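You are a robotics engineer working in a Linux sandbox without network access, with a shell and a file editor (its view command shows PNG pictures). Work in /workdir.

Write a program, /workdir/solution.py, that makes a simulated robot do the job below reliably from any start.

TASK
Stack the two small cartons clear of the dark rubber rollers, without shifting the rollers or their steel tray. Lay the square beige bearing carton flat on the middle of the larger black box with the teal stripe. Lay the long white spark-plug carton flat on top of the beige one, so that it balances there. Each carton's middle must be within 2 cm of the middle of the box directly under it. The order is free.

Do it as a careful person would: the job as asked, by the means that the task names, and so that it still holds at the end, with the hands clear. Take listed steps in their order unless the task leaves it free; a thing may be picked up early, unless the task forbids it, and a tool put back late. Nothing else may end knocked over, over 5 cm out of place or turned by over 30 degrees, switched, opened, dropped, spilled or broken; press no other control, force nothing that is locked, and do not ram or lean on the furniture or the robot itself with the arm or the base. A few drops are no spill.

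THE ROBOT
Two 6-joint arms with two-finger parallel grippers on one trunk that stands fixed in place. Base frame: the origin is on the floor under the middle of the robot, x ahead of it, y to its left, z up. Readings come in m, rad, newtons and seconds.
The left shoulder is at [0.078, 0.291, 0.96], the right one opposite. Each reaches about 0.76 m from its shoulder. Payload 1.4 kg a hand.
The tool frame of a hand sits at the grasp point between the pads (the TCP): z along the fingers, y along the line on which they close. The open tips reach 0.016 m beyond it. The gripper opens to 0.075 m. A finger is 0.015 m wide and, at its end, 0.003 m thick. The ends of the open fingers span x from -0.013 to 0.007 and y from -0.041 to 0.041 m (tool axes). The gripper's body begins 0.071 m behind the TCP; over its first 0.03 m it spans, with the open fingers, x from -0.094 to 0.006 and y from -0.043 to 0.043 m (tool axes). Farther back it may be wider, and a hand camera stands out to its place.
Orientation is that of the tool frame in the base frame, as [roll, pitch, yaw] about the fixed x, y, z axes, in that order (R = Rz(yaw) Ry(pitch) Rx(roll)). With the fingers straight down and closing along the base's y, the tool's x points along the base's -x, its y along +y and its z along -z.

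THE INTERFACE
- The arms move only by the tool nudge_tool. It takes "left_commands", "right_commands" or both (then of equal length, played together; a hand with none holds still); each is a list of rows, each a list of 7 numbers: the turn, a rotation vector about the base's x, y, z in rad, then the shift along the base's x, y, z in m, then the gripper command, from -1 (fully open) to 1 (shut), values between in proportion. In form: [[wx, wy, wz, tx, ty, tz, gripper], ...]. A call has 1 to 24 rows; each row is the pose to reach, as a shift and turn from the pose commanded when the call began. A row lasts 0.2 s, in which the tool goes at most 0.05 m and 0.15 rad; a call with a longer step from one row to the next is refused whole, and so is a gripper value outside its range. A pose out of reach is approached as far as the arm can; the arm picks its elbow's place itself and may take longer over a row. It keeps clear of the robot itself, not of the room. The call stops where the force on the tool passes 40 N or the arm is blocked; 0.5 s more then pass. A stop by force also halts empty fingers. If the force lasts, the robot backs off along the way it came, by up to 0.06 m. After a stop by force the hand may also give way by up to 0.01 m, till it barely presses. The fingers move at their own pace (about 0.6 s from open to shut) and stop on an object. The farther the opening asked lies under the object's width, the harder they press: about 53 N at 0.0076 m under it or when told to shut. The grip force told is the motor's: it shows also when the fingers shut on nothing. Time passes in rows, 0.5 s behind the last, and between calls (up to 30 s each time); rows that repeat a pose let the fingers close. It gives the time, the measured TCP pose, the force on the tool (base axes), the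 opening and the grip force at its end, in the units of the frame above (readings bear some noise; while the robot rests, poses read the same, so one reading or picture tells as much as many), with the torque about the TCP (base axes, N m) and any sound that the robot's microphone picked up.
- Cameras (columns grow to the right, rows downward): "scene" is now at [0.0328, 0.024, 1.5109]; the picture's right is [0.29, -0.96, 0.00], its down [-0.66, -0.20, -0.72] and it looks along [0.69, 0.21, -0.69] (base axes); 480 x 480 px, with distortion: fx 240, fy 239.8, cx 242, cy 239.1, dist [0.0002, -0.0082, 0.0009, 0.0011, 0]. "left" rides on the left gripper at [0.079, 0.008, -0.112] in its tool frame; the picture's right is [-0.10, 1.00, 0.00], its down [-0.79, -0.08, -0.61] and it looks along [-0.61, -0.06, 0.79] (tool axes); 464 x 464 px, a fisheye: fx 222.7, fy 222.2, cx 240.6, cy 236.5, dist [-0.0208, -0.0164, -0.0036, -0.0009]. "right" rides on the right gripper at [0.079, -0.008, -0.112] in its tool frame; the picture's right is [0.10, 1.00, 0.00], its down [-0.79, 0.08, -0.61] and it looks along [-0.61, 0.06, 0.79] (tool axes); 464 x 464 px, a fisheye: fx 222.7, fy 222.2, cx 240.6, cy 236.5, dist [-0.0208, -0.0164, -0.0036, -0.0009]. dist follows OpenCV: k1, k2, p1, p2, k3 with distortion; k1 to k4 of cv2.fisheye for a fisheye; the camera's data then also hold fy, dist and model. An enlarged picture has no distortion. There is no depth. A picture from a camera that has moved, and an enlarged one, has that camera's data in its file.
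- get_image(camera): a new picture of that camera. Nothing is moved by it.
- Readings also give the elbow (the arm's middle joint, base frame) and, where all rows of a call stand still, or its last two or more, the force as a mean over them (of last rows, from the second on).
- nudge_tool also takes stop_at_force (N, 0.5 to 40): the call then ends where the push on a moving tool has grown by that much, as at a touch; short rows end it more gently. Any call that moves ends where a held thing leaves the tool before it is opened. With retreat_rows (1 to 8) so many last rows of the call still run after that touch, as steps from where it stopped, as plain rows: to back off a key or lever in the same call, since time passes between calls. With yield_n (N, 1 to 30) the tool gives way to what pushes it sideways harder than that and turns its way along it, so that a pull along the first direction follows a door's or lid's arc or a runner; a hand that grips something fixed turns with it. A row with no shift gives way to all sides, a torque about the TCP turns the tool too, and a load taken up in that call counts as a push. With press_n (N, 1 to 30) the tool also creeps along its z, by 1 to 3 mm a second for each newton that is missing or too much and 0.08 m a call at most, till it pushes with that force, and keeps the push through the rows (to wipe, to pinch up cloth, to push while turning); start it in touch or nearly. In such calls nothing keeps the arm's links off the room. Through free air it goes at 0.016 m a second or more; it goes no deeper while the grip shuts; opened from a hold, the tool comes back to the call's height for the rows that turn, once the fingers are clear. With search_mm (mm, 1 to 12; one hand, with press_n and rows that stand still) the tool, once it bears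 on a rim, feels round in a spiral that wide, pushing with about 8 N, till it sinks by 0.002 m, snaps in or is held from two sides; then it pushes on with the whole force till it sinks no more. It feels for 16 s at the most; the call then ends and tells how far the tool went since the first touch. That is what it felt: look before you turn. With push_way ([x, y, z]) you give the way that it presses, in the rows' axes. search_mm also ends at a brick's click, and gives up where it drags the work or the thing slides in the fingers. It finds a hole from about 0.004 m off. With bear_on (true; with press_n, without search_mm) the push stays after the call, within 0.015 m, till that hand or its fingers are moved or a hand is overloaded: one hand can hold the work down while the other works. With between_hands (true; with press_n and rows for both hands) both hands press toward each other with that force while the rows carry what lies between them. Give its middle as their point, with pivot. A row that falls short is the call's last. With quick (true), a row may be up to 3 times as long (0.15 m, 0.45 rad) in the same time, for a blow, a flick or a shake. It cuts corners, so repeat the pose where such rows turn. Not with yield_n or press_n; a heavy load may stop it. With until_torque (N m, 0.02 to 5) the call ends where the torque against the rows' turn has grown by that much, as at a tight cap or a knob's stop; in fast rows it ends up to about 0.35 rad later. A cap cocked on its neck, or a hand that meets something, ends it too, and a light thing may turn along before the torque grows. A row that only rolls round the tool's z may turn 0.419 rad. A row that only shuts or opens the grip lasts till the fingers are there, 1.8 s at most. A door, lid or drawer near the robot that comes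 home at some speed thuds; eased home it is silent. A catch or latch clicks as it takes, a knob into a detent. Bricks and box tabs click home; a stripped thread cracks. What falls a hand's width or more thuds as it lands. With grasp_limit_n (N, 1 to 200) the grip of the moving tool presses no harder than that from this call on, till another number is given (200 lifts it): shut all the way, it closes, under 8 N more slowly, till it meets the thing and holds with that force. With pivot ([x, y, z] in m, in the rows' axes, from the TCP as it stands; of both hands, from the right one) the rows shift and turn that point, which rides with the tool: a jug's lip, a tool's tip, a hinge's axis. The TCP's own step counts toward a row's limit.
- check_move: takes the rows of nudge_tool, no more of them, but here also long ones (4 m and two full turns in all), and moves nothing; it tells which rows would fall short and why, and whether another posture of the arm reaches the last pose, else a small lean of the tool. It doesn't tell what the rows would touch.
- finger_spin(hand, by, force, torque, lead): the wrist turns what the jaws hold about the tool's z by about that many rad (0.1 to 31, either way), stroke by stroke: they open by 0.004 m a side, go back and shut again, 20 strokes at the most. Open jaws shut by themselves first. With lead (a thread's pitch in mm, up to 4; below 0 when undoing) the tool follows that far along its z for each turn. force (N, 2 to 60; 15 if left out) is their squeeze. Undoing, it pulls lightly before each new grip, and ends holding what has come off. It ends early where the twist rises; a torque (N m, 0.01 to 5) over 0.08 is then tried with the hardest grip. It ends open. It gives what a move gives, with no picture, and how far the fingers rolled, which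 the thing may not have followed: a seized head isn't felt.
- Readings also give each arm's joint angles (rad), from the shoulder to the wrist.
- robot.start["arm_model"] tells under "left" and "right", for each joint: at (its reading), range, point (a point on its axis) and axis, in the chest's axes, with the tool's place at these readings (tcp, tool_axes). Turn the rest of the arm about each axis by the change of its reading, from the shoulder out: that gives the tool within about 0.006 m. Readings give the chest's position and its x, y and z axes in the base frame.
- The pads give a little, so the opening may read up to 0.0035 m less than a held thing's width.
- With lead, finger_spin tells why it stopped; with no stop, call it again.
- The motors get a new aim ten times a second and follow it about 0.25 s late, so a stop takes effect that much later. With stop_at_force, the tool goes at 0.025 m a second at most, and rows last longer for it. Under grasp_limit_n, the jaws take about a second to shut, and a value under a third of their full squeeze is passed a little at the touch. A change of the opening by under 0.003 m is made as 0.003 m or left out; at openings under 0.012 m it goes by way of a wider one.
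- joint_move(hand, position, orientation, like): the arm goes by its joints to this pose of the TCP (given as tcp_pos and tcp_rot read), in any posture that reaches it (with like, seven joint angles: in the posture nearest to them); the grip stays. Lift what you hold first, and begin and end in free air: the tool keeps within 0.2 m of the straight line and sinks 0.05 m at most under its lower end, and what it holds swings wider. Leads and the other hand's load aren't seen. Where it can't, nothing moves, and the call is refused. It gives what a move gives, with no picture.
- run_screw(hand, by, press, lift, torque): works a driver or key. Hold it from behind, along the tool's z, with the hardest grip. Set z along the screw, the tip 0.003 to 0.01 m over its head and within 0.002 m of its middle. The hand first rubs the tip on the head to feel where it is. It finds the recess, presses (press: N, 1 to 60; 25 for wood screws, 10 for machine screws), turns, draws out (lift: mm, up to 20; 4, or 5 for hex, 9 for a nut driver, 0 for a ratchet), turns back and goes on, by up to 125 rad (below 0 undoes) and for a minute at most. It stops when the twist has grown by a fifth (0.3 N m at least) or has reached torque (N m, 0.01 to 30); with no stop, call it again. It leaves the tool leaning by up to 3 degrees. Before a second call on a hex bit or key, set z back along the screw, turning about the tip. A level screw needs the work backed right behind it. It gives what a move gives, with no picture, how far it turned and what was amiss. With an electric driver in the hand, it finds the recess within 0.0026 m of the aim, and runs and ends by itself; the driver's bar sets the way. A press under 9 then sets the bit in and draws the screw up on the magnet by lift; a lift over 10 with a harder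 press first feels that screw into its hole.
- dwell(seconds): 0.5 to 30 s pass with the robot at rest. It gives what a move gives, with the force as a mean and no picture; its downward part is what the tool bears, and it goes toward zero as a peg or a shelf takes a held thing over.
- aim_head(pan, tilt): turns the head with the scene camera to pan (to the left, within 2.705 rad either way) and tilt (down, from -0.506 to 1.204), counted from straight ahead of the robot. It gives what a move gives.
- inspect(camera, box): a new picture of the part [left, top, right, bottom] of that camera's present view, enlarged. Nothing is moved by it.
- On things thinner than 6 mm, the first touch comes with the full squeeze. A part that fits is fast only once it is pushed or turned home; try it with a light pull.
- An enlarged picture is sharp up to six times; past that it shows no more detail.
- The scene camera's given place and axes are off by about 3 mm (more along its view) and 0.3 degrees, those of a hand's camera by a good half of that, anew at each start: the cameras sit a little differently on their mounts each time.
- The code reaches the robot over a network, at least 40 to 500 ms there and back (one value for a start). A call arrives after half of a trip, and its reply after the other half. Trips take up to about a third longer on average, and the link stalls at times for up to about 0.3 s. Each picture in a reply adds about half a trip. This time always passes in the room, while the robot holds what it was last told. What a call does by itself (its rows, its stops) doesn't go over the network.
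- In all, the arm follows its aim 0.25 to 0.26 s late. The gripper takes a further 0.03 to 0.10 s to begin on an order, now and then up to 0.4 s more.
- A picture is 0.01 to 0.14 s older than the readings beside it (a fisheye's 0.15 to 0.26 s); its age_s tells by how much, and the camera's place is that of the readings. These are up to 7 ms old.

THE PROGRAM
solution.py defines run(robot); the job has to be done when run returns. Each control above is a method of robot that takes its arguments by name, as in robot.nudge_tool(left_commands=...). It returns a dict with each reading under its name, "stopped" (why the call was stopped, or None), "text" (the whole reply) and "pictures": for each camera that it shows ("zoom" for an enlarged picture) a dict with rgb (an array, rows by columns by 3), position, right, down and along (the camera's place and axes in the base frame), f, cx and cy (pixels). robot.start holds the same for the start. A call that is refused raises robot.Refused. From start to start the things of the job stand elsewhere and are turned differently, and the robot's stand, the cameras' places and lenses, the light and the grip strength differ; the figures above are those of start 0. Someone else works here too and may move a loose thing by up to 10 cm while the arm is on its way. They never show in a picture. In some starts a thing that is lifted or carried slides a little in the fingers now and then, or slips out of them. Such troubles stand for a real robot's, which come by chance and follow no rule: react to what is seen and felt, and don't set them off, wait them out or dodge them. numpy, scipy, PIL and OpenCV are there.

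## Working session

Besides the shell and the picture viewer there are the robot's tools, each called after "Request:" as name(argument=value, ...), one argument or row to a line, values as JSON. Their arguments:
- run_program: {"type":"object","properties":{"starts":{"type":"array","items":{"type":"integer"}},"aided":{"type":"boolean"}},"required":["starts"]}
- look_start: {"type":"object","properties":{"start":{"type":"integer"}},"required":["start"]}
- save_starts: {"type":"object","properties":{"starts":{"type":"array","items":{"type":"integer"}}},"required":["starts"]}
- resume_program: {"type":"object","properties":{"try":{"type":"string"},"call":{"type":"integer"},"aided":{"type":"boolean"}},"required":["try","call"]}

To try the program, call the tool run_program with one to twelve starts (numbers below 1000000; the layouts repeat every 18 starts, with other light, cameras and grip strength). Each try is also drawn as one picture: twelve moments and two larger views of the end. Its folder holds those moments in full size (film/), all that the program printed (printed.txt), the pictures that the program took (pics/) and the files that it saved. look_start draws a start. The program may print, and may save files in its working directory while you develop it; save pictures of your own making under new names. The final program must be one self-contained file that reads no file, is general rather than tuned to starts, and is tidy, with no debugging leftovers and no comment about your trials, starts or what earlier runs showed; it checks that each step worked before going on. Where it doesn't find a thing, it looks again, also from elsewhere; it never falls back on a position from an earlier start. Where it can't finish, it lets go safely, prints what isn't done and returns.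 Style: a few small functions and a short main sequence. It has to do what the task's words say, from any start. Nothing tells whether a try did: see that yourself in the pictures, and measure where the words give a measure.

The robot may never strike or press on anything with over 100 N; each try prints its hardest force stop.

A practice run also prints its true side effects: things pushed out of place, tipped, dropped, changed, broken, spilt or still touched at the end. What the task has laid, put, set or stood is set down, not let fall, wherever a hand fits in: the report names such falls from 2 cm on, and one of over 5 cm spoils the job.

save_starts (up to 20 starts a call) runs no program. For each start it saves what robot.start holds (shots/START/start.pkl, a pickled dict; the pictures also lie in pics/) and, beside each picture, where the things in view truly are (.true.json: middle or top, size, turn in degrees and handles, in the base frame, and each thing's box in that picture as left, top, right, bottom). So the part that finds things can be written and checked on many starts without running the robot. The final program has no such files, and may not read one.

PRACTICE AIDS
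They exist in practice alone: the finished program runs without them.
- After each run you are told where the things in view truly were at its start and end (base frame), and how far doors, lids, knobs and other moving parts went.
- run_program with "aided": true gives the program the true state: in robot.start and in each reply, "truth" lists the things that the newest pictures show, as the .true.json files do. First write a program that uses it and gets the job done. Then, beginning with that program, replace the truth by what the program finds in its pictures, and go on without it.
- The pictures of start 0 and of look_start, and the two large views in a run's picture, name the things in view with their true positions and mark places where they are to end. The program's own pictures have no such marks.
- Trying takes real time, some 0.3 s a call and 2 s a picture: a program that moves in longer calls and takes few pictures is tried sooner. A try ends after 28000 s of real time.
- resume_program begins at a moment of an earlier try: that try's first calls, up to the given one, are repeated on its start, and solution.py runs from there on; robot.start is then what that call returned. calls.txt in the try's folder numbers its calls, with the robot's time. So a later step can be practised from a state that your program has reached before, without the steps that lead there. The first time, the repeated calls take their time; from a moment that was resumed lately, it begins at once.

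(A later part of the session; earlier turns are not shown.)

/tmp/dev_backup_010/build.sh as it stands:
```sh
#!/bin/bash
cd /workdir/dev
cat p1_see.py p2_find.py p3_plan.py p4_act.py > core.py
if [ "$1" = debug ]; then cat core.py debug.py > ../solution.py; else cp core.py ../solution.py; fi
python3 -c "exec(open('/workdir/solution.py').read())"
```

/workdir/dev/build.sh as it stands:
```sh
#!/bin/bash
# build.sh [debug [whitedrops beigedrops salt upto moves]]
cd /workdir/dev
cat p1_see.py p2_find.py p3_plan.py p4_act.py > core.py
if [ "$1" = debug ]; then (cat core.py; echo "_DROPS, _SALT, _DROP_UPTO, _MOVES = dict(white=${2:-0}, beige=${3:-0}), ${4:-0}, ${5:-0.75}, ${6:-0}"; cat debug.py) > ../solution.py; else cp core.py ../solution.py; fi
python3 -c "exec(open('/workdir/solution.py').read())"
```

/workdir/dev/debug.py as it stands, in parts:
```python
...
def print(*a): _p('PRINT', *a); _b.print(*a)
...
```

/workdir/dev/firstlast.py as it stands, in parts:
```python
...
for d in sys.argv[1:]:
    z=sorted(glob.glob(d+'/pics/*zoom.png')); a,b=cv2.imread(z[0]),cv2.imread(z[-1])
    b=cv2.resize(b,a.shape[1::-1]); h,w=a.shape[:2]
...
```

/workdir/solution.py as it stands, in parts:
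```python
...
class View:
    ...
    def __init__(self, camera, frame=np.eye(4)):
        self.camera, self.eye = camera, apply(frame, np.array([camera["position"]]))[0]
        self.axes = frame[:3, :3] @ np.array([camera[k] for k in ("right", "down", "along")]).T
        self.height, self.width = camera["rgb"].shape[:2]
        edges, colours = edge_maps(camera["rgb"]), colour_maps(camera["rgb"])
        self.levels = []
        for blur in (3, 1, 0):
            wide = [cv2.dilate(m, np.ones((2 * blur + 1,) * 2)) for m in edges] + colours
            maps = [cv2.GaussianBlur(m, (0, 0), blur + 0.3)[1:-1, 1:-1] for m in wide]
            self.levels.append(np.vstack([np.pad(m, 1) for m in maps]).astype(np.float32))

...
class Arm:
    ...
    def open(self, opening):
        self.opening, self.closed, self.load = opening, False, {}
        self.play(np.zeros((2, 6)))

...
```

View /tmp/m.png

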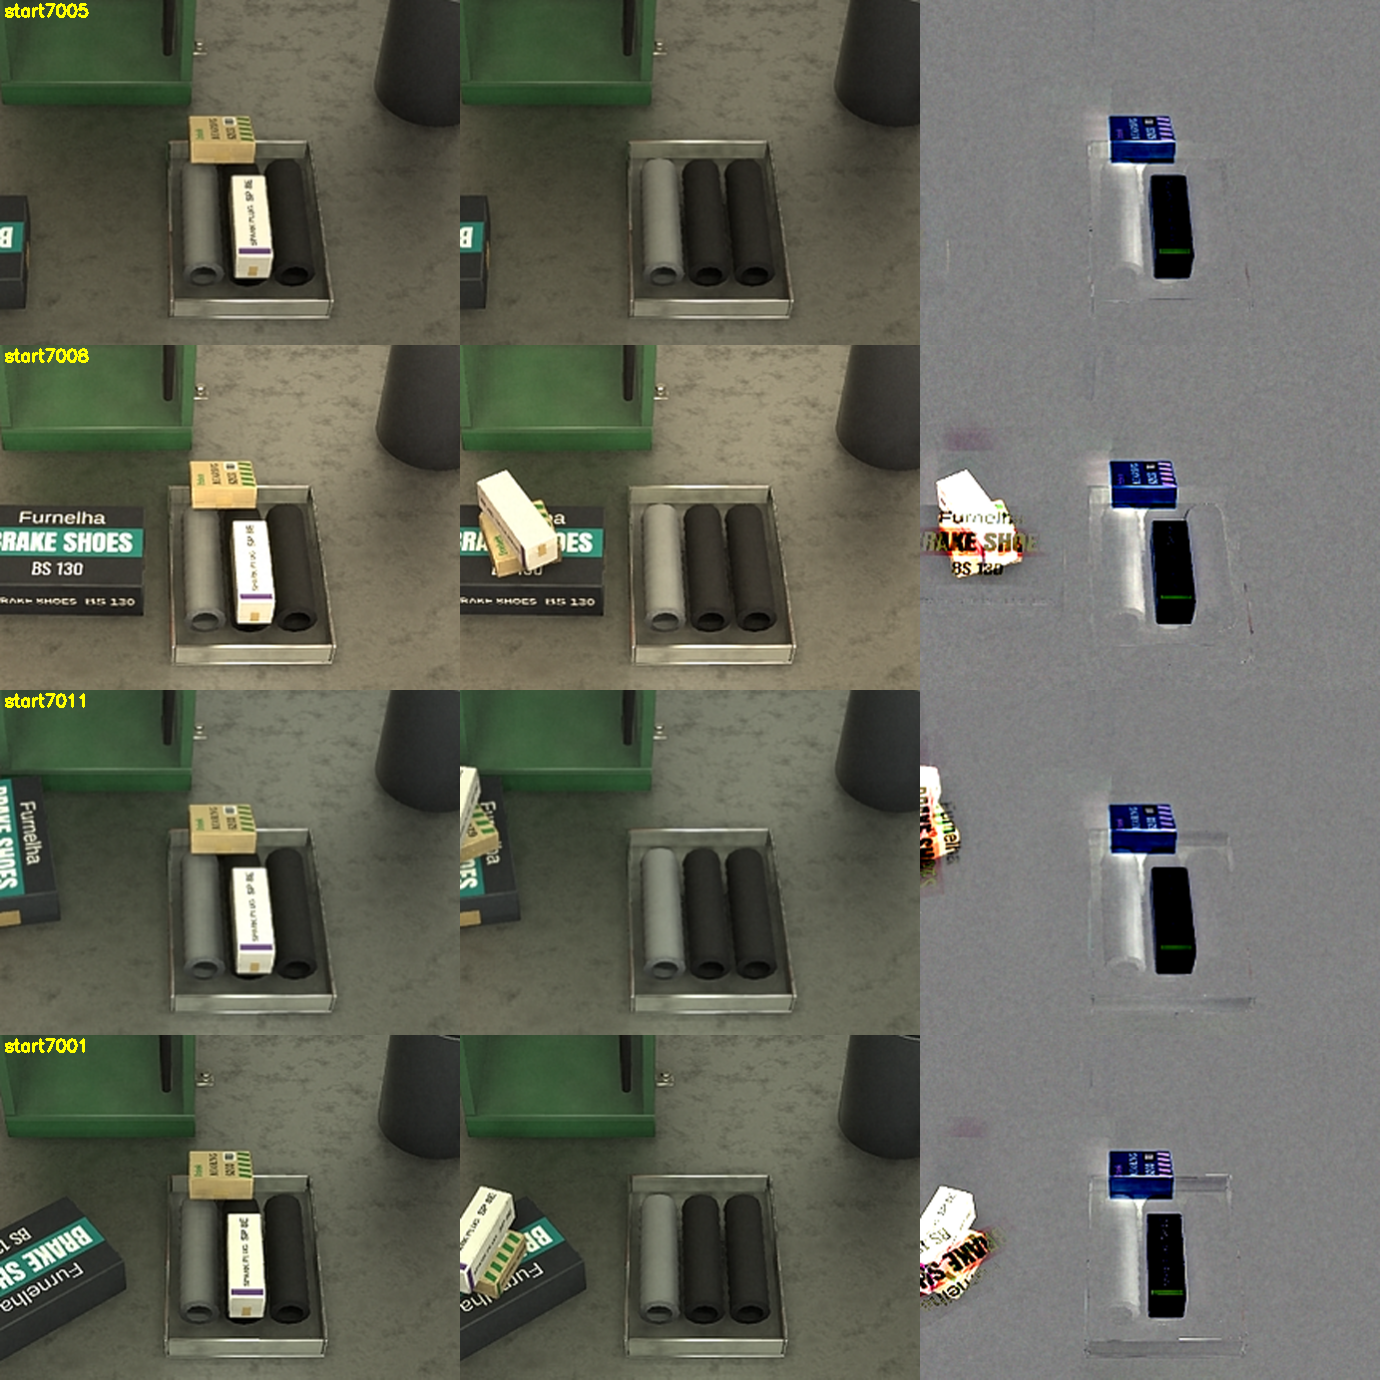

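Request:
run_program(
  starts=[7013,7014,7015,7016,7017,7018,123457,234568,345679,456781,567892,678903],
)

```text
start 7013: the program ran to its end; ended at 153 s after 99 calls; force stops 0; side effects: none; picture: runs/023_start7013/film.png
truly, at the start (base frame, m): bearing box middle [0.643, -0.072, 0.842], turned 0.0 degrees; brake shoe box middle [0.546, 0.092, 0.82], turned 138.0 degrees; spark plug box middle [0.537, -0.09, 0.85], turned 0.0 degrees; handlebar grip middle [0.57, -0.127, 0.819], turned 0.0 degrees; handlebar grip middle [0.57, -0.09, 0.819], turned 0.0 degrees; handlebar grip middle [0.57, -0.053, 0.819], turned 0.0 degrees; steel parts tray middle [0.57, -0.09, 0.812], turned 0.0 degrees; blast air valve middle [0.338, 0.38, 0.935], turned to -0.0 degrees (shut 0.0, open 90.0)
truly, at the end (base frame, m): bearing box middle [0.546, 0.093, 0.85], turned 38.0 degrees; brake shoe box middle [0.546, 0.092, 0.82], turned 138.0 degrees; spark plug box middle [0.548, 0.092, 0.874], turned 40.0 degrees; blast air valve middle [0.338, 0.38, 0.935], turned to -0.0 degrees (shut 0.0, open 90.0); handlebar grip middle [0.57, -0.127, 0.819], turned 0.0 degrees
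truly, parts that move: blast air valve turns from 0 (shut) to 90 (open) degrees: -0 at the start, -0 to -0 on the way, -0 at the end; filter press door turns from 0 (shut) to 110 (open) degrees: 0 at the start, 0 to 0 on the way, 0 at the end; filter press key slides from 0 (shut) to 4 (open) mm: -0 at the start, -0 to -0 on the way, -0 at the end; filter press ram slides from 0 (shut) to 155 (open) mm: 0 at the start, 0 to 0 on the way, 0 at the end; waste oil bucket handle turns from 93 (shut) to -93 (open) degrees: 93 at the start, 93 to 93 on the way, 93 at the end
Both cartons are stacked on the black box.

start 7014: the program ran to its end; ended at 164 s after 101 calls; force stops 0; side effects: none; picture: runs/023_start7014/film.png
truly, at the start (base frame, m): bearing box middle [0.643, 0.028, 0.842], turned 0.0 degrees; brake shoe box middle [0.557, 0.194, 0.82], turned -2.0 degrees; spark plug box middle [0.537, 0.01, 0.85], turned 0.0 degrees; handlebar grip middle [0.57, -0.027, 0.819], turned 0.0 degrees; handlebar grip middle [0.57, 0.01, 0.819], turned 0.0 degrees; steel parts tray middle [0.57, 0.01, 0.812], turned 0.0 degrees; handlebar grip middle [0.57, 0.047, 0.819], turned 0.0 degrees; blast air valve middle [0.338, 0.48, 0.935], turned to -0.0 degrees (shut 0.0, open 90.0)
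truly, at the end (base frame, m): bearing box middle [0.559, 0.196, 0.85], turned -10.0 degrees; brake shoe box middle [0.557, 0.194, 0.82], turned -2.0 degrees; spark plug box middle [0.558, 0.198, 0.874], turned -10.0 degrees; blast air valve middle [0.338, 0.48, 0.935], turned to -0.0 degrees (shut 0.0, open 90.0)
truly, parts that move: blast air valve turns from 0 (shut) to 90 (open) degrees: -0 at the start, -0 to -0 on the way, -0 at the end; filter press door turns from 0 (shut) to 110 (open) degrees: 0 at the start, 0 to 0 on the way, 0 at the end; filter press key slides from 0 (shut) to 4 (open) mm: -0 at the start, -0 to -0 on the way, -0 at the end; filter press ram slides from 0 (shut) to 155 (open) mm: 0 at the start, 0 to 0 on the way, 0 at the end; waste oil bucket handle turns from 93 (shut) to -93 (open) degrees: 93 at the start, 93 to 93 on the way, 93 at the end
Both cartons are stacked on the black box.

start 7015: the program ran to its end; ended at 157 s after 100 calls; force stops 0; side effects: none; picture: runs/023_start7015/film.png
truly, at the start (base frame, m): bearing box middle [0.643, -0.022, 0.842], turned 0.0 degrees; brake shoe box middle [0.652, 0.136, 0.82], turned 98.0 degrees; spark plug box middle [0.537, -0.04, 0.85], turned 0.0 degrees; handlebar grip middle [0.57, -0.077, 0.819], turned 0.0 degrees; blast air valve middle [0.338, 0.43, 0.935], turned to -0.0 degrees (shut 0.0, open 90.0); handlebar grip middle [0.57, -0.04, 0.819], turned 0.0 degrees; steel parts tray middle [0.57, -0.04, 0.812], turned 0.0 degrees; handlebar grip middle [0.57, -0.003, 0.819], turned 0.0 degrees; filter press door middle [0.724, 0.087, 0.934], turned to 0.0 degrees (shut 0.0, open 110.0); filter press key middle [0.726, 0.09, 1.13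], slid to -0.0 (shut 0.0, open 0.004)
truly, at the end (base frame, m): bearing box middle [0.651, 0.139, 0.85], turned -19.0 degrees; brake shoe box middle [0.652, 0.136, 0.82], turned 98.0 degrees; spark plug box middle [0.648, 0.143, 0.874], turned -19.0 degrees
truly, parts that move: blast air valve turns from 0 (shut) to 90 (open) degrees: -0 at the start, -0 to -0 on the way, -0 at the end; filter press door turns from 0 (shut) to 110 (open) degrees: 0 at the start, 0 to 0 on the way, 0 at the end; filter press key slides from 0 (shut) to 4 (open) mm: -0 at the start, -0 to -0 on the way, -0 at the end; filter press ram slides from 0 (shut) to 155 (open) mm: 0 at the start, 0 to 0 on the way, 0 at the end; waste oil bucket handle turns from 93 (shut) to -93 (open) degrees: 93 at the start, 93 to 93 on the way, 93 at the end
Both cartons are stacked on the black box.

start 7016: the program ran to its end; ended at 210 s after 142 calls; force stops 0; side effects: none; picture: runs/023_start7016/film.png
truly, at the start (base frame, m): bearing box middle [0.643, -0.022, 0.842], turned 0.0 degrees; brake shoe box middle [0.59, 0.153, 0.82], turned -9.0 degrees; spark plug box middle [0.537, -0.04, 0.85], turned 0.0 degrees; blast air valve middle [0.338, 0.43, 0.935], turned to -0.0 degrees (shut 0.0, open 90.0); handlebar grip middle [0.57, -0.077, 0.819], turned 0.0 degrees; handlebar grip middle [0.57, -0.04, 0.819], turned 0.0 degrees; steel parts tray middle [0.57, -0.04, 0.812], turned 0.0 degrees; handlebar grip middle [0.57, -0.003, 0.819], turned 0.0 degrees; filter press door middle [0.724, 0.087, 0.934], turned to 0.0 degrees (shut 0.0, open 110.0); filter press key middle [0.726, 0.09, 1.13], slid to -0.0 (shut 0.0, open 0.004)
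truly, at the end (base frame, m): bearing box middle [0.589, 0.153, 0.85], turned -1.0 degrees; brake shoe box middle [0.59, 0.153, 0.82], turned -9.0 degrees; spark plug box middle [0.585, 0.155, 0.874], turned -10.0 degrees
truly, parts that move: blast air valve turns from 0 (shut) to 90 (open) degrees: -0 at the start, -0 to -0 on the way, -0 at the end; filter press door turns from 0 (shut) to 110 (open) degrees: 0 at the start, 0 to 0 on the way, 0 at the end; filter press key slides from 0 (shut) to 4 (open) mm: -0 at the start, -0 to -0 on the way, -0 at the end; filter press ram slides from 0 (shut) to 155 (open) mm: 0 at the start, 0 to 0 on the way, 0 at the end; waste oil bucket handle turns from 93 (shut) to -93 (open) degrees: 93 at the start, 93 to 93 on the way, 93 at the end
Looking again: the left arm was stopped in row 5 (left hand): the held thing left the tool; the commanded pose is now the measured one.
Both cartons are stacked on the black box.

start 7017: the program ran to its end; ended at 148 s after 106 calls; force stops 0; side effects: none; picture: runs/023_start7017/film.png
truly, at the start (base frame, m): bearing box middle [0.643, -0.072, 0.842], turned 0.0 degrees; brake shoe box middle [0.557, 0.135, 0.82], turned 51.0 degrees; spark plug box middle [0.537, -0.09, 0.85], turned 0.0 degrees; handlebar grip middle [0.57, -0.127, 0.819], turned 0.0 degrees; blast air valve middle [0.338, 0.38, 0.935], turned to -0.0 degrees (shut 0.0, open 90.0); handlebar grip middle [0.57, -0.09, 0.819], turned 0.0 degrees; steel parts tray middle [0.57, -0.09, 0.812], turned 0.0 degrees; handlebar grip middle [0.57, -0.053, 0.819], turned 0.0 degrees
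truly, at the end (base frame, m): bearing box middle [0.557, 0.133, 0.85], turned 40.0 degrees; brake shoe box middle [0.557, 0.135, 0.82], turned 51.0 degrees; spark plug box middle [0.554, 0.131, 0.874], turned 39.0 degrees; blast air valve middle [0.338, 0.38, 0.935], turned to -0.0 degrees (shut 0.0, open 90.0); handlebar grip middle [0.57, -0.127, 0.819], turned 0.0 degrees
truly, parts that move: blast air valve turns from 0 (shut) to 90 (open) degrees: -0 at the start, -0 to -0 on the way, -0 at the end; filter press door turns from 0 (shut) to 110 (open) degrees: 0 at the start, 0 to 0 on the way, 0 at the end; filter press key slides from 0 (shut) to 4 (open) mm: -0 at the start, -0 to -0 on the way, -0 at the end; filter press ram slides from 0 (shut) to 155 (open) mm: 0 at the start, 0 to 0 on the way, 0 at the end; waste oil bucket handle turns from 93 (shut) to -93 (open) degrees: 93 at the start, 93 to 93 on the way, 93 at the end
Both cartons are stacked on the black box.

start 7018: the program ran to its end; ended at 209 s after 149 calls; force stops 0; side effects: none; picture: runs/023_start7018/film.png
truly, at the start (base frame, m): bearing box middle [0.693, -0.072, 0.842], turned 0.0 degrees; brake shoe box middle [0.624, 0.137, 0.82], turned -56.0 degrees; spark plug box middle [0.587, -0.09, 0.85], turned 0.0 degrees; blast air valve middle [0.388, 0.38, 0.935], turned to -0.0 degrees (shut 0.0, open 90.0); handlebar grip middle [0.62, -0.053, 0.819], turned 0.0 degrees; handlebar grip middle [0.62, -0.09, 0.819], turned 0.0 degrees; steel parts tray middle [0.62, -0.09, 0.812], turned 0.0 degrees; handlebar grip middle [0.62, -0.127, 0.819], turned 0.0 degrees
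truly, at the end (base frame, m): bearing box middle [0.622, 0.136, 0.85], turned 20.0 degrees; brake shoe box middle [0.624, 0.137, 0.82], turned -56.0 degrees; spark plug box middle [0.618, 0.135, 0.874], turned 41.0 degrees; blast air valve middle [0.388, 0.38, 0.935], turned to -0.0 degrees (shut 0.0, open 90.0)
truly, parts that move: blast air valve turns from 0 (shut) to 90 (open) degrees: -0 at the start, -0 to -0 on the way, -0 at the end; filter press door turns from 0 (shut) to 110 (open) degrees: 0 at the start, 0 to 0 on the way, 0 at the end; filter press key slides from 0 (shut) to 4 (open) mm: -0 at the start, -0 to -0 on the way, -0 at the end; filter press ram slides from 0 (shut) to 155 (open) mm: 0 at the start, 0 to 0 on the way, 0 at the end; waste oil bucket handle turns from 93 (shut) to -93 (open) degrees: 93 at the start, 93 to 93 on the way, 93 at the end
Both cartons are stacked on the black box.

start 123457: the program ran to its end; ended at 140 s after 100 calls; force stops 0; side effects: none; picture: runs/023_start123457/film.png
truly, at the start (base frame, m): bearing box middle [0.643, -0.022, 0.842], turned 0.0 degrees; brake shoe box middle [0.652, 0.136, 0.82], turned 98.0 degrees; spark plug box middle [0.537, -0.04, 0.85], turned 0.0 degrees; handlebar grip middle [0.57, -0.077, 0.819], turned 0.0 degrees; handlebar grip middle [0.57, -0.04, 0.819], turned 0.0 degrees; blast air valve middle [0.338, 0.43, 0.935], turned to -0.0 degrees (shut 0.0, open 90.0); steel parts tray middle [0.57, -0.04, 0.812], turned 0.0 degrees; handlebar grip middle [0.57, -0.003, 0.819], turned 0.0 degrees; filter press door middle [0.724, 0.087, 0.934], turned to 0.0 degrees (shut 0.0, open 110.0); filter press key middle [0.726, 0.09, 1.13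], slid to -0.0 (shut 0.0, open 0.004)
truly, at the end (base frame, m): bearing box middle [0.65, 0.139, 0.85], turned -20.0 degrees; brake shoe box middle [0.652, 0.136, 0.82], turned 98.0 degrees; spark plug box middle [0.646, 0.139, 0.874], turned -11.0 degrees
truly, parts that move: blast air valve turns from 0 (shut) to 90 (open) degrees: -0 at the start, -0 to -0 on the way, -0 at the end; filter press door turns from 0 (shut) to 110 (open) degrees: 0 at the start, 0 to 0 on the way, 0 at the end; filter press key slides from 0 (shut) to 4 (open) mm: -0 at the start, -0 to -0 on the way, -0 at the end; filter press ram slides from 0 (shut) to 155 (open) mm: 0 at the start, 0 to 0 on the way, 0 at the end; waste oil bucket handle turns from 93 (shut) to -93 (open) degrees: 93 at the start, 93 to 93 on the way, 93 at the end
Both cartons are stacked on the black box.

start 234568: the program ran to its end; ended at 172 s after 107 calls; force stops 0; side effects: none; picture: runs/023_start234568/film.png
truly, at the start (base frame, m): bearing box middle [0.643, -0.022, 0.842], turned 0.0 degrees; brake shoe box middle [0.582, 0.179, 0.82], turned -22.0 degrees; spark plug box middle [0.537, -0.04, 0.85], turned 0.0 degrees; handlebar grip middle [0.57, -0.077, 0.819], turned 0.0 degrees; handlebar grip middle [0.57, -0.04, 0.819], turned 0.0 degrees; steel parts tray middle [0.57, -0.04, 0.812], turned 0.0 degrees; handlebar grip middle [0.57, -0.003, 0.819], turned 0.0 degrees; blast air valve middle [0.338, 0.43, 0.935], turned to -0.0 degrees (shut 0.0, open 90.0)
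truly, at the end (base frame, m): bearing box middle [0.588, 0.179, 0.85], turned 0.0 degrees; brake shoe box middle [0.582, 0.179, 0.82], turned -22.0 degrees; spark plug box middle [0.586, 0.18, 0.874], turned -10.0 degrees
truly, parts that move: blast air valve turns from 0 (shut) to 90 (open) degrees: -0 at the start, -0 to -0 on the way, -0 at the end; filter press door turns from 0 (shut) to 110 (open) degrees: 0 at the start, 0 to 0 on the way, 0 at the end; filter press key slides from 0 (shut) to 4 (open) mm: -0 at the start, -0 to -0 on the way, -0 at the end; filter press ram slides from 0 (shut) to 155 (open) mm: 0 at the start, 0 to 0 on the way, 0 at the end; waste oil bucket handle turns from 93 (shut) to -93 (open) degrees: 93 at the start, 93 to 93 on the way, 93 at the end
Both cartons are stacked on the black box.

start 345679: the program ran to its end; ended at 150 s after 104 calls; force stops 0; side effects: none; picture: runs/023_start345679/film.png
truly, at the start (base frame, m): bearing box middle [0.643, -0.022, 0.842], turned 0.0 degrees; brake shoe box middle [0.563, 0.175, 0.82], turned -134.0 degrees; spark plug box middle [0.537, -0.04, 0.85], turned 0.0 degrees; blast air valve middle [0.338, 0.43, 0.935], turned to -0.0 degrees (shut 0.0, open 90.0); handlebar grip middle [0.57, -0.077, 0.819], turned 0.0 degrees; handlebar grip middle [0.57, -0.04, 0.819], turned 0.0 degrees; steel parts tray middle [0.57, -0.04, 0.812], turned 0.0 degrees; handlebar grip middle [0.57, -0.003, 0.819], turned 0.0 degrees; filter press door middle [0.724, 0.087, 0.934], turned to 0.0 degrees (shut 0.0, open 110.0)
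truly, at the end (base frame, m): bearing box middle [0.562, 0.176, 0.85], turned -9.0 degrees; brake shoe box middle [0.563, 0.175, 0.82], turned -134.0 degrees; spark plug box middle [0.563, 0.179, 0.874], turned -10.0 degrees; blast air valve middle [0.338, 0.43, 0.935], turned to -0.0 degrees (shut 0.0, open 90.0)
truly, parts that move: blast air valve turns from 0 (shut) to 90 (open) degrees: -0 at the start, -0 to -0 on the way, -0 at the end; filter press door turns from 0 (shut) to 110 (open) degrees: 0 at the start, 0 to 0 on the way, 0 at the end; filter press key slides from 0 (shut) to 4 (open) mm: -0 at the start, -0 to -0 on the way, -0 at the end; filter press ram slides from 0 (shut) to 155 (open) mm: 0 at the start, 0 to 0 on the way, 0 at the end; waste oil bucket handle turns from 93 (shut) to -93 (open) degrees: 93 at the start, 93 to 93 on the way, 93 at the end
Both cartons are stacked on the black box.

start 456781: the program ran to its end; ended at 140 s after 100 calls; force stops 0; side effects: none; picture: runs/023_start456781/film.png
truly, at the start (base frame, m): bearing box middle [0.643, -0.022, 0.842], turned 0.0 degrees; brake shoe box middle [0.652, 0.136, 0.82], turned 98.0 degrees; spark plug box middle [0.537, -0.04, 0.85], turned 0.0 degrees; blast air valve middle [0.338, 0.43, 0.935], turned to -0.0 degrees (shut 0.0, open 90.0); handlebar grip middle [0.57, -0.003, 0.819], turned 0.0 degrees; handlebar grip middle [0.57, -0.077, 0.819], turned 0.0 degrees; handlebar grip middle [0.57, -0.04, 0.819], turned 0.0 degrees; steel parts tray middle [0.57, -0.04, 0.812], turned 0.0 degrees; filter press door middle [0.724, 0.087, 0.934], turned to 0.0 degrees (shut 0.0, open 110.0); filter press key middle [0.726, 0.09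, 1.13], slid to -0.0 (shut 0.0, open 0.004)
truly, at the end (base frame, m): bearing box middle [0.652, 0.135, 0.85], turned -20.0 degrees; brake shoe box middle [0.652, 0.136, 0.82], turned 98.0 degrees; spark plug box middle [0.648, 0.138, 0.874], turned -20.0 degrees
truly, parts that move: blast air valve turns from 0 (shut) to 90 (open) degrees: -0 at the start, -0 to -0 on the way, -0 at the end; filter press door turns from 0 (shut) to 110 (open) degrees: 0 at the start, 0 to 0 on the way, 0 at the end; filter press key slides from 0 (shut) to 4 (open) mm: -0 at the start, -0 to -0 on the way, -0 at the end; filter press ram slides from 0 (shut) to 155 (open) mm: 0 at the start, 0 to 0 on the way, 0 at the end; waste oil bucket handle turns from 93 (shut) to -93 (open) degrees: 93 at the start, 93 to 93 on the way, 93 at the end
Both cartons are stacked on the black box.

start 567892: the program ran to its end; ended at 155 s after 105 calls; force stops 0; side effects: none; picture: runs/023_start567892/film.png
truly, at the start (base frame, m): bearing box middle [0.643, -0.022, 0.842], turned 0.0 degrees; brake shoe box middle [0.582, 0.179, 0.82], turned -22.0 degrees; spark plug box middle [0.537, -0.04, 0.85], turned 0.0 degrees; blast air valve middle [0.338, 0.43, 0.935], turned to -0.0 degrees (shut 0.0, open 90.0); handlebar grip middle [0.57, -0.077, 0.819], turned 0.0 degrees; handlebar grip middle [0.57, -0.04, 0.819], turned 0.0 degrees; steel parts tray middle [0.57, -0.04, 0.812], turned 0.0 degrees; handlebar grip middle [0.57, -0.003, 0.819], turned 0.0 degrees; filter press door middle [0.724, 0.087, 0.934], turned to 0.0 degrees (shut 0.0, open 110.0); filter press key middle [0.726, 0.09, 1.13], slid to -0.0 (shut 0.0, open 0.004)
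truly, at the end (base frame, m): bearing box middle [0.582, 0.18, 0.85], turned 0.0 degrees; brake shoe box middle [0.582, 0.179, 0.82], turned -22.0 degrees; spark plug box middle [0.583, 0.179, 0.874], turned -11.0 degrees
truly, parts that move: blast air valve turns from 0 (shut) to 90 (open) degrees: -0 at the start, -0 to -0 on the way, -0 at the end; filter press door turns from 0 (shut) to 110 (open) degrees: 0 at the start, 0 to 0 on the way, 0 at the end; filter press key slides from 0 (shut) to 4 (open) mm: -0 at the start, -0 to -0 on the way, -0 at the end; filter press ram slides from 0 (shut) to 155 (open) mm: 0 at the start, 0 to 0 on the way, 0 at the end; waste oil bucket handle turns from 93 (shut) to -93 (open) degrees: 93 at the start, 93 to 93 on the way, 93 at the end
Both cartons are stacked on the black box.

start 678903: the program ran to its end; ended at 155 s after 102 calls; force stops 0; side effects: none; picture: runs/023_start678903/film.png
truly, at the start (base frame, m): bearing box middle [0.643, -0.072, 0.842], turned 0.0 degrees; brake shoe box middle [0.557, 0.135, 0.82], turned 51.0 degrees; spark plug box middle [0.537, -0.09, 0.85], turned 0.0 degrees; blast air valve middle [0.338, 0.38, 0.935], turned to -0.0 degrees (shut 0.0, open 90.0); handlebar grip middle [0.57, -0.127, 0.819], turned 0.0 degrees; handlebar grip middle [0.57, -0.09, 0.819], turned 0.0 degrees; steel parts tray middle [0.57, -0.09, 0.812], turned 0.0 degrees; handlebar grip middle [0.57, -0.053, 0.819], turned 0.0 degrees; filter press door middle [0.724, 0.037, 0.934], turned to 0.0 degrees (shut 0.0, open 110.0); filter press key middle [0.726, 0.04, 1.13], slid to -0.0 (shut 0.0, open 0.004)
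truly, at the end (base frame, m): bearing box middle [0.555, 0.134, 0.85], turned 40.0 degrees; brake shoe box middle [0.557, 0.135, 0.82], turned 51.0 degrees; spark plug box middle [0.551, 0.133, 0.874], turned 40.0 degrees; blast air valve middle [0.338, 0.38, 0.935], turned to -0.0 degrees (shut 0.0, open 90.0); handlebar grip middle [0.57, -0.127, 0.819], turned 0.0 degrees
truly, parts that move: blast air valve turns from 0 (shut) to 90 (open) degrees: -0 at the start, -0 to -0 on the way, -0 at the end; filter press door turns from 0 (shut) to 110 (open) degrees: 0 at the start, 0 to 0 on the way, 0 at the end; filter press key slides from 0 (shut) to 4 (open) mm: -0 at the start, -0 to -0 on the way, -0 at the end; filter press ram slides from 0 (shut) to 155 (open) mm: 0 at the start, 0 to 0 on the way, 0 at the end; waste oil bucket handle turns from 93 (shut) to -93 (open) degrees: 93 at the start, 93 to 93 on the way, 93 at the end
Both cartons are stacked on the black box.
```

```bash
cd /workdir/dev
md5sum ../solution.py ../runs/022_start7001/solution.py ../runs/023_start678903/solution.py; cp ../solution.py old/solution_v022_clean.py
cat > shiftcheck.py <<'EOF'
"""shiftcheck.py runglob... : shift of roller ends and tray front between first and last head zoom (mm)"""
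import sys, glob, json, cv2, numpy as np
TRAY={**{k:(.57,-.04) for k in (0,4,5,7,8,10,13,14,17)},**{k:(.57,.01) for k in (1,12)},**{k:(.57,-.09) for k in (2,9,11,15)},**{k:(.62,-.09) for k in (3,6,16)}}
tiles=[]
for d in sys.argv[1:]:
    n=int(d.split('start')[-1]); tx,ty=TRAY[n%18]
    z=sorted(glob.glob(d+'/pics/*zoom.png')); ims=[]
    for f in (z[0],z[-1]):
        c=json.load(open(f[:-3]+'json')); im=cv2.imread(f)
        # top-down picture of the plane z=.825, 0.5 mm a pixel
        ys,xs=np.meshgrid(ty+np.arange(.09,-.09,-.0005),tx+np.arange(.12,-.12,-.0005))
        P=np.dstack([xs,ys,np.full_like(xs,.825)])-c['position']; w=P@c['along']
        ims.append(cv2.remap(im,(c['cx']+c['f']*(P@c['right'])/w).astype('f4'),(c['cy']+c['f']*(P@c['down'])/w).astype('f4'),cv2.INTER_CUBIC))
    g=[cv2.GaussianBlur(i.mean(2).astype('f4'),(0,0),1.5) for i in ims]; g=[a-cv2.GaussianBlur(a,(0,0),8) for a in g]
    out=[]
    for name,(r0,r1,c0,c1) in dict(left=(300,400,70,128),right=(300,400,235,295),tray=(400,455,30,330)).items():
        R=cv2.matchTemplate(g[1][r0-20:r1+20,c0-20:c1+20],g[0][r0:r1,c0:c1],cv2.TM_CCOEFF_NORMED); i=np.unravel_index(R.argmax(),R.shape)
        out.append(f'{name} {np.hypot(i[0]-20,i[1]-20)/2:.1f}mm({R.max():.2f})')
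    # the middle roller is hidden at first: its end is compared with the right one's in the last picture
    print(n,*out)
    t=cv2.resize(np.clip(ims[1]*1.5,0,255).astype('u1'),None,fx=.62,fy=.62); cv2.putText(t,str(n),(3,14),0,.5,(0,255,255),1); tiles.append(t)
while len(tiles)%6: tiles.append(tiles[0]*0)
cv2.imwrite('/tmp/m.png',np.vstack([np.hstack(tiles[i:i+6]) for i in range(0,len(tiles),6)]))
EOF
rm -f /tmp/m.png; python3 shiftcheck.py ../runs/022_start* ../runs/023_start*
```

```text
cf9dffe797d135fad799645ae8433dc7  ../solution.py
cf9dffe797d135fad799645ae8433dc7  ../runs/022_start7001/solution.py
cf9dffe797d135fad799645ae8433dc7  ../runs/023_start678903/solution.py
7001 left 0.0mm(0.98) right 0.0mm(0.99) tray 0.0mm(0.98)
7002 left 7.0mm(0.88) right 0.0mm(0.96) tray 0.0mm(0.94)
7003 left 0.0mm(0.94) right 0.0mm(0.96) tray 0.0mm(0.99)
7004 left 0.0mm(0.99) right 0.5mm(0.76) tray 0.0mm(1.00)
7005 left 0.0mm(0.93) right 0.0mm(0.98) tray 0.0mm(1.00)
7006 left 0.5mm(0.92) right 0.0mm(0.99) tray 0.0mm(0.99)
7007 left 0.5mm(0.93) right 0.0mm(0.98) tray 0.0mm(0.99)
7008 left 0.0mm(0.97) right 0.0mm(0.97) tray 0.0mm(1.00)
7009 left 0.0mm(0.98) right 0.0mm(0.99) tray 0.0mm(1.00)
7010 left 0.0mm(0.97) right 0.0mm(0.98) tray 0.0mm(0.99)
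7011 left 0.5mm(0.94) right 0.0mm(0.99) tray 0.0mm(1.00)
7012 left 0.5mm(0.91) right 0.0mm(0.99) tray 0.0mm(0.98)
123457 left 0.0mm(0.91) right 0.0mm(0.95) tray 0.0mm(0.94)
234568 left 0.0mm(0.91) right 0.0mm(0.99) tray 0.0mm(0.99)
345679 left 0.5mm(0.93) right 0.0mm(0.99) tray 0.0mm(0.99)
456781 left 0.0mm(0.97) right 0.0mm(0.95) tray 0.0mm(0.99)
567892 left 0.0mm(0.98) right 0.0mm(0.98) tray 0.0mm(0.99)
678903 left 0.0mm(0.97) right 0.0mm(0.89) tray 0.0mm(0.99)
7013 left 1.0mm(0.95) right 0.0mm(0.97) tray 0.0mm(0.99)
7014 left 0.0mm(0.95) right 0.0mm(0.97) tray 0.0mm(0.83)
7015 left 0.0mm(0.96) right 0.0mm(0.99) tray 0.0mm(0.95)
7016 left 0.0mm(0.92) right 0.0mm(0.99) tray 0.0mm(0.96)
7017 left 0.0mm(0.94) right 0.0mm(0.85) tray 0.0mm(0.94)
7018 left 0.5mm(0.98) right 0.0mm(0.90) tray 0.0mm(1.00)
```

View /tmp/m.png

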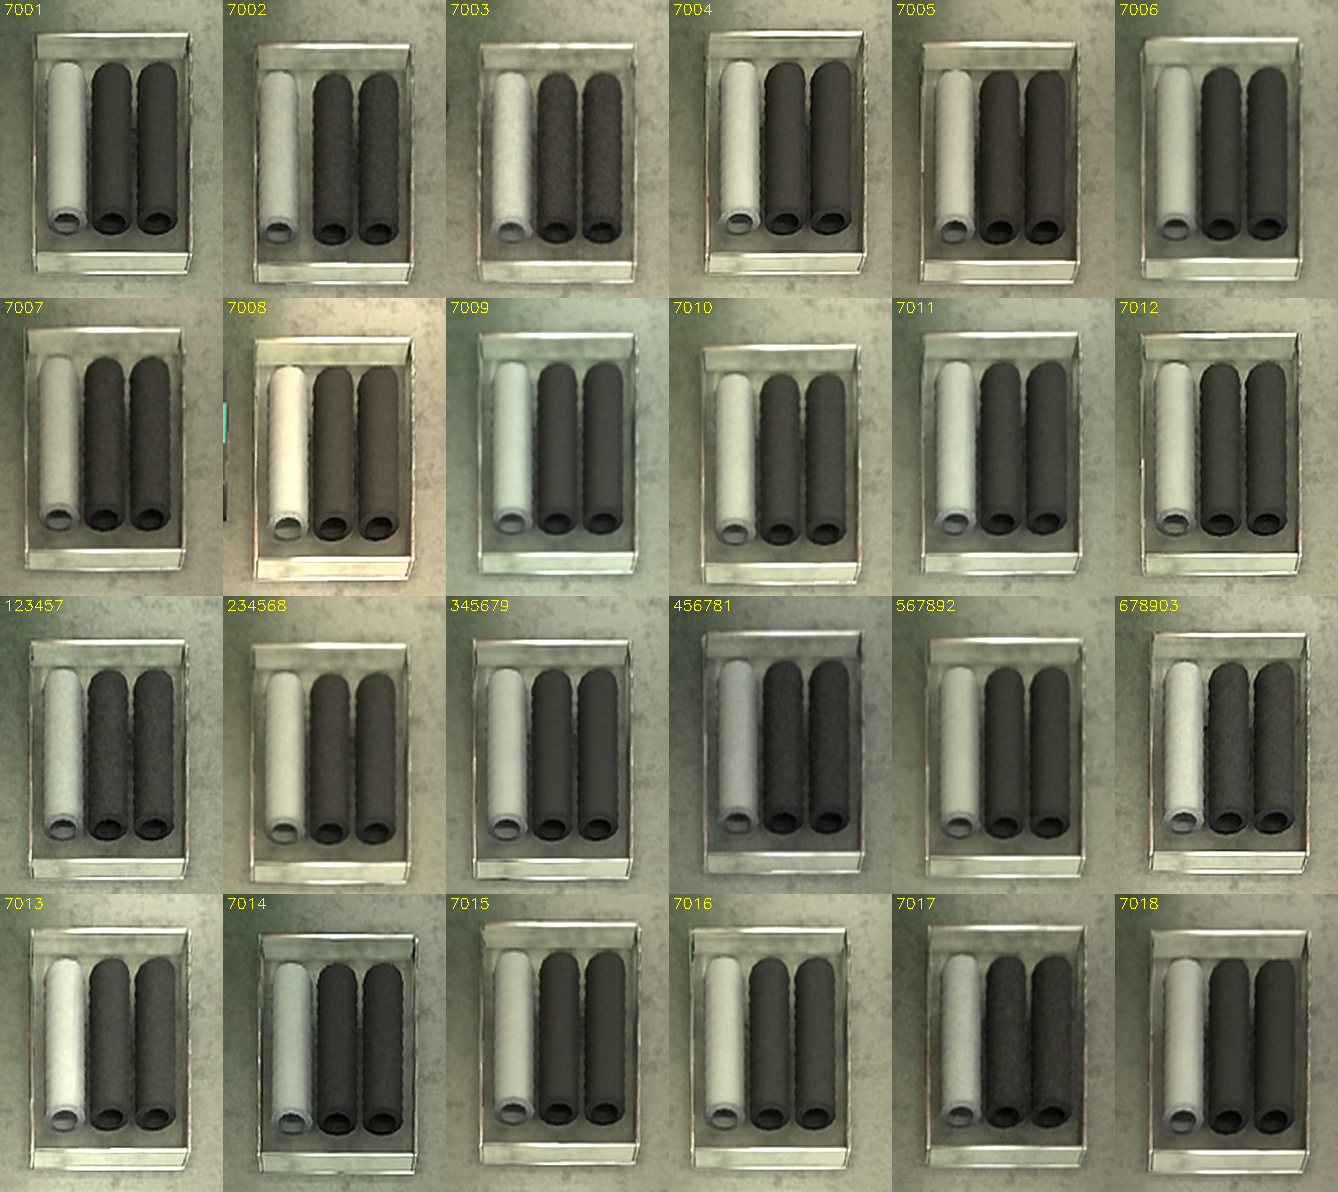

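```bash
cd /workdir/runs/022_start7002; ls pics/*.png | xargs -n1 basename | tr '\n' ' '; echo; sed -n 1,30p calls.txt | cut -c1-170; rm -f /tmp/m.png; cat /workdir/dev/mont.py | head -20; python3 - <<'EOF'
import glob,cv2,numpy as np
fs=[f for f in sorted(glob.glob('pics/*.png')) if ('left' in f or 'zoom' in f or 'right' in f) and not f.startswith('pics/000')]
t=[]
for f in fs[:16]:
    im=cv2.imread(f); h,w=im.shape[:2]
    im=cv2.resize(im[int(h*.15):int(h*.8),int(w*.18):int(w*.83)],(345,345),interpolation=cv2.INTER_CUBIC); cv2.putText(im,f[5:-4],(3,14),0,.5,(0,255,255),1); t.append(im)
while len(t)%4:t.append(t[0]*0)
cv2.imwrite('/tmp/m.png',np.vstack([np.hstack(t[i:i+4]) for i in range(0,len(t),4)]))
EOF
```

```text
000_left.png 000_right.png 000_scene.png 005_scene.png 006_zoom.png 011_left.png 018_left.png 024_left.png 032_left.png 037_left.png 041_left.png 045_left.png 049_left.png 055_left.png 066_scene.png 067_zoom.png 072_left.png 078_left.png 083_left.png 092_left.png 095_left.png 099_left.png 103_left.png 107_left.png 110_left.png 116_left.png 128_scene.png 129_zoom.png 
1 2.0 s nudge_tool
2 4.4 s nudge_tool
3 5.5 s aim_head
4 5.6 s get_image
5 6.8 s inspect
6 14.5 s nudge_tool
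7 17.6 s nudge_tool
8 18.5 s nudge_tool
9 18.6 s get_image
10 21.3 s nudge_tool
11 22.5 s nudge_tool
12 23.5 s nudge_tool
13 24.6 s nudge_tool
14 25.4 s nudge_tool
15 25.5 s get_image
16 27.2 s nudge_tool
17 28.2 s nudge_tool
18 29.3 s nudge_tool
19 30.1 s nudge_tool
20 30.2 s get_image
21 33.4 s nudge_tool
22 35.0 s nudge_tool
23 37.6 s nudge_tool
24 39.3 s nudge_tool
25 40.1 s nudge_tool
26 40.2 s get_image
27 42.8 s nudge_tool
28 43.6 s nudge_tool
29 44.5 s nudge_tool
30 44.6 s get_image
import sys, numpy as np
from PIL import Image, ImageDraw
def mont(files,out,cols=3,size=480):
    rows=(len(files)+cols-1)//cols
    M=Image.new('RGB',(cols*size,rows*size))
    for i,f in enumerate(files):
        im=(Image.open(f) if isinstance(f,str) else Image.fromarray(f)).convert('RGB')
        s=size/max(im.size); im=im.resize((int(im.size[0]*s),int(im.size[1]*s)),Image.LANCZOS)
        if isinstance(f,str): ImageDraw.Draw(im).text((2,2),f.split('/')[-1],fill=(255,255,0))
        M.paste(im,((i%cols)*size,(i//cols)*size))
    M.save(out)
if __name__=='__main__':
    mont(sys.argv[4:],sys.argv[1],int(sys.argv[2]),int(sys.argv[3]))
```

View /tmp/m.png

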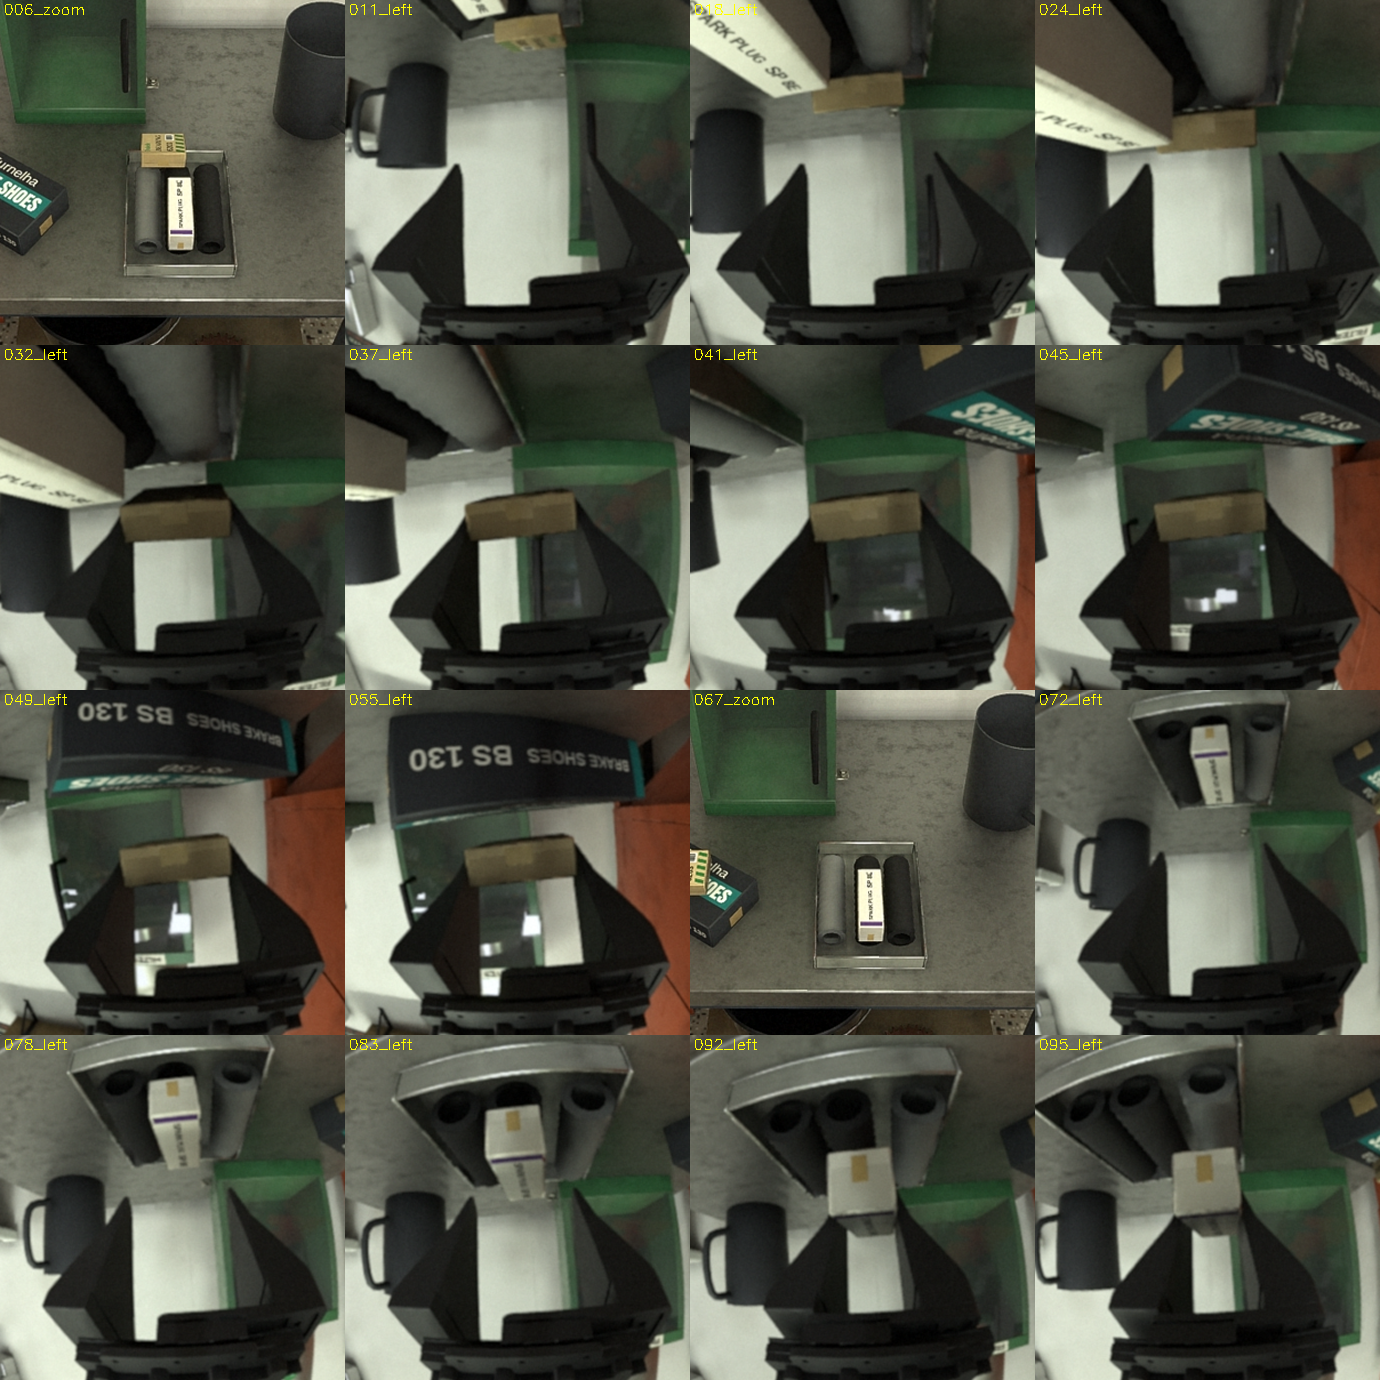

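```bash
cd /workdir/dev; ./build.sh debug
```

```text
(no output)
```

Request:
run_program(
  starts=[7002],
  aided=true,
)

```text
start 7002: the program ran to its end; ended at 149 s after 104 calls; force stops 0; side effects: none; picture: runs/024_start7002/film.png
truly, at the start (base frame, m): bearing box middle [0.643, -0.022, 0.842], turned 0.0 degrees; brake shoe box middle [0.585, 0.178, 0.82], turned -124.0 degrees; spark plug box middle [0.537, -0.04, 0.85], turned 0.0 degrees; blast air valve middle [0.338, 0.43, 0.935], turned to -0.0 degrees (shut 0.0, open 90.0); handlebar grip middle [0.57, -0.003, 0.819], turned 0.0 degrees; handlebar grip middle [0.57, -0.04, 0.819], turned 0.0 degrees; handlebar grip middle [0.57, -0.077, 0.819], turned 0.0 degrees; steel parts tray middle [0.57, -0.04, 0.812], turned 0.0 degrees; filter press door middle [0.724, 0.087, 0.934], turned to 0.0 degrees (shut 0.0, open 110.0)
truly, at the end (base frame, m): bearing box middle [0.581, 0.181, 0.85], turned 2.0 degrees; brake shoe box middle [0.585, 0.178, 0.82], turned -124.0 degrees; spark plug box middle [0.58, 0.184, 0.874], turned -9.0 degrees
truly, parts that move: blast air valve turns from 0 (shut) to 90 (open) degrees: -0 at the start, -0 to -0 on the way, -0 at the end; filter press door turns from 0 (shut) to 110 (open) degrees: 0 at the start, 0 to 0 on the way, 0 at the end; filter press key slides from 0 (shut) to 4 (open) mm: -0 at the start, -0 to -0 on the way, -0 at the end; filter press ram slides from 0 (shut) to 155 (open) mm: 0 at the start, 0 to 0 on the way, 0 at the end; waste oil bucket handle turns from 93 (shut) to -93 (open) degrees: 93 at the start, 93 to 93 on the way, 93 at the end
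Both cartons are stacked on the black box.
```

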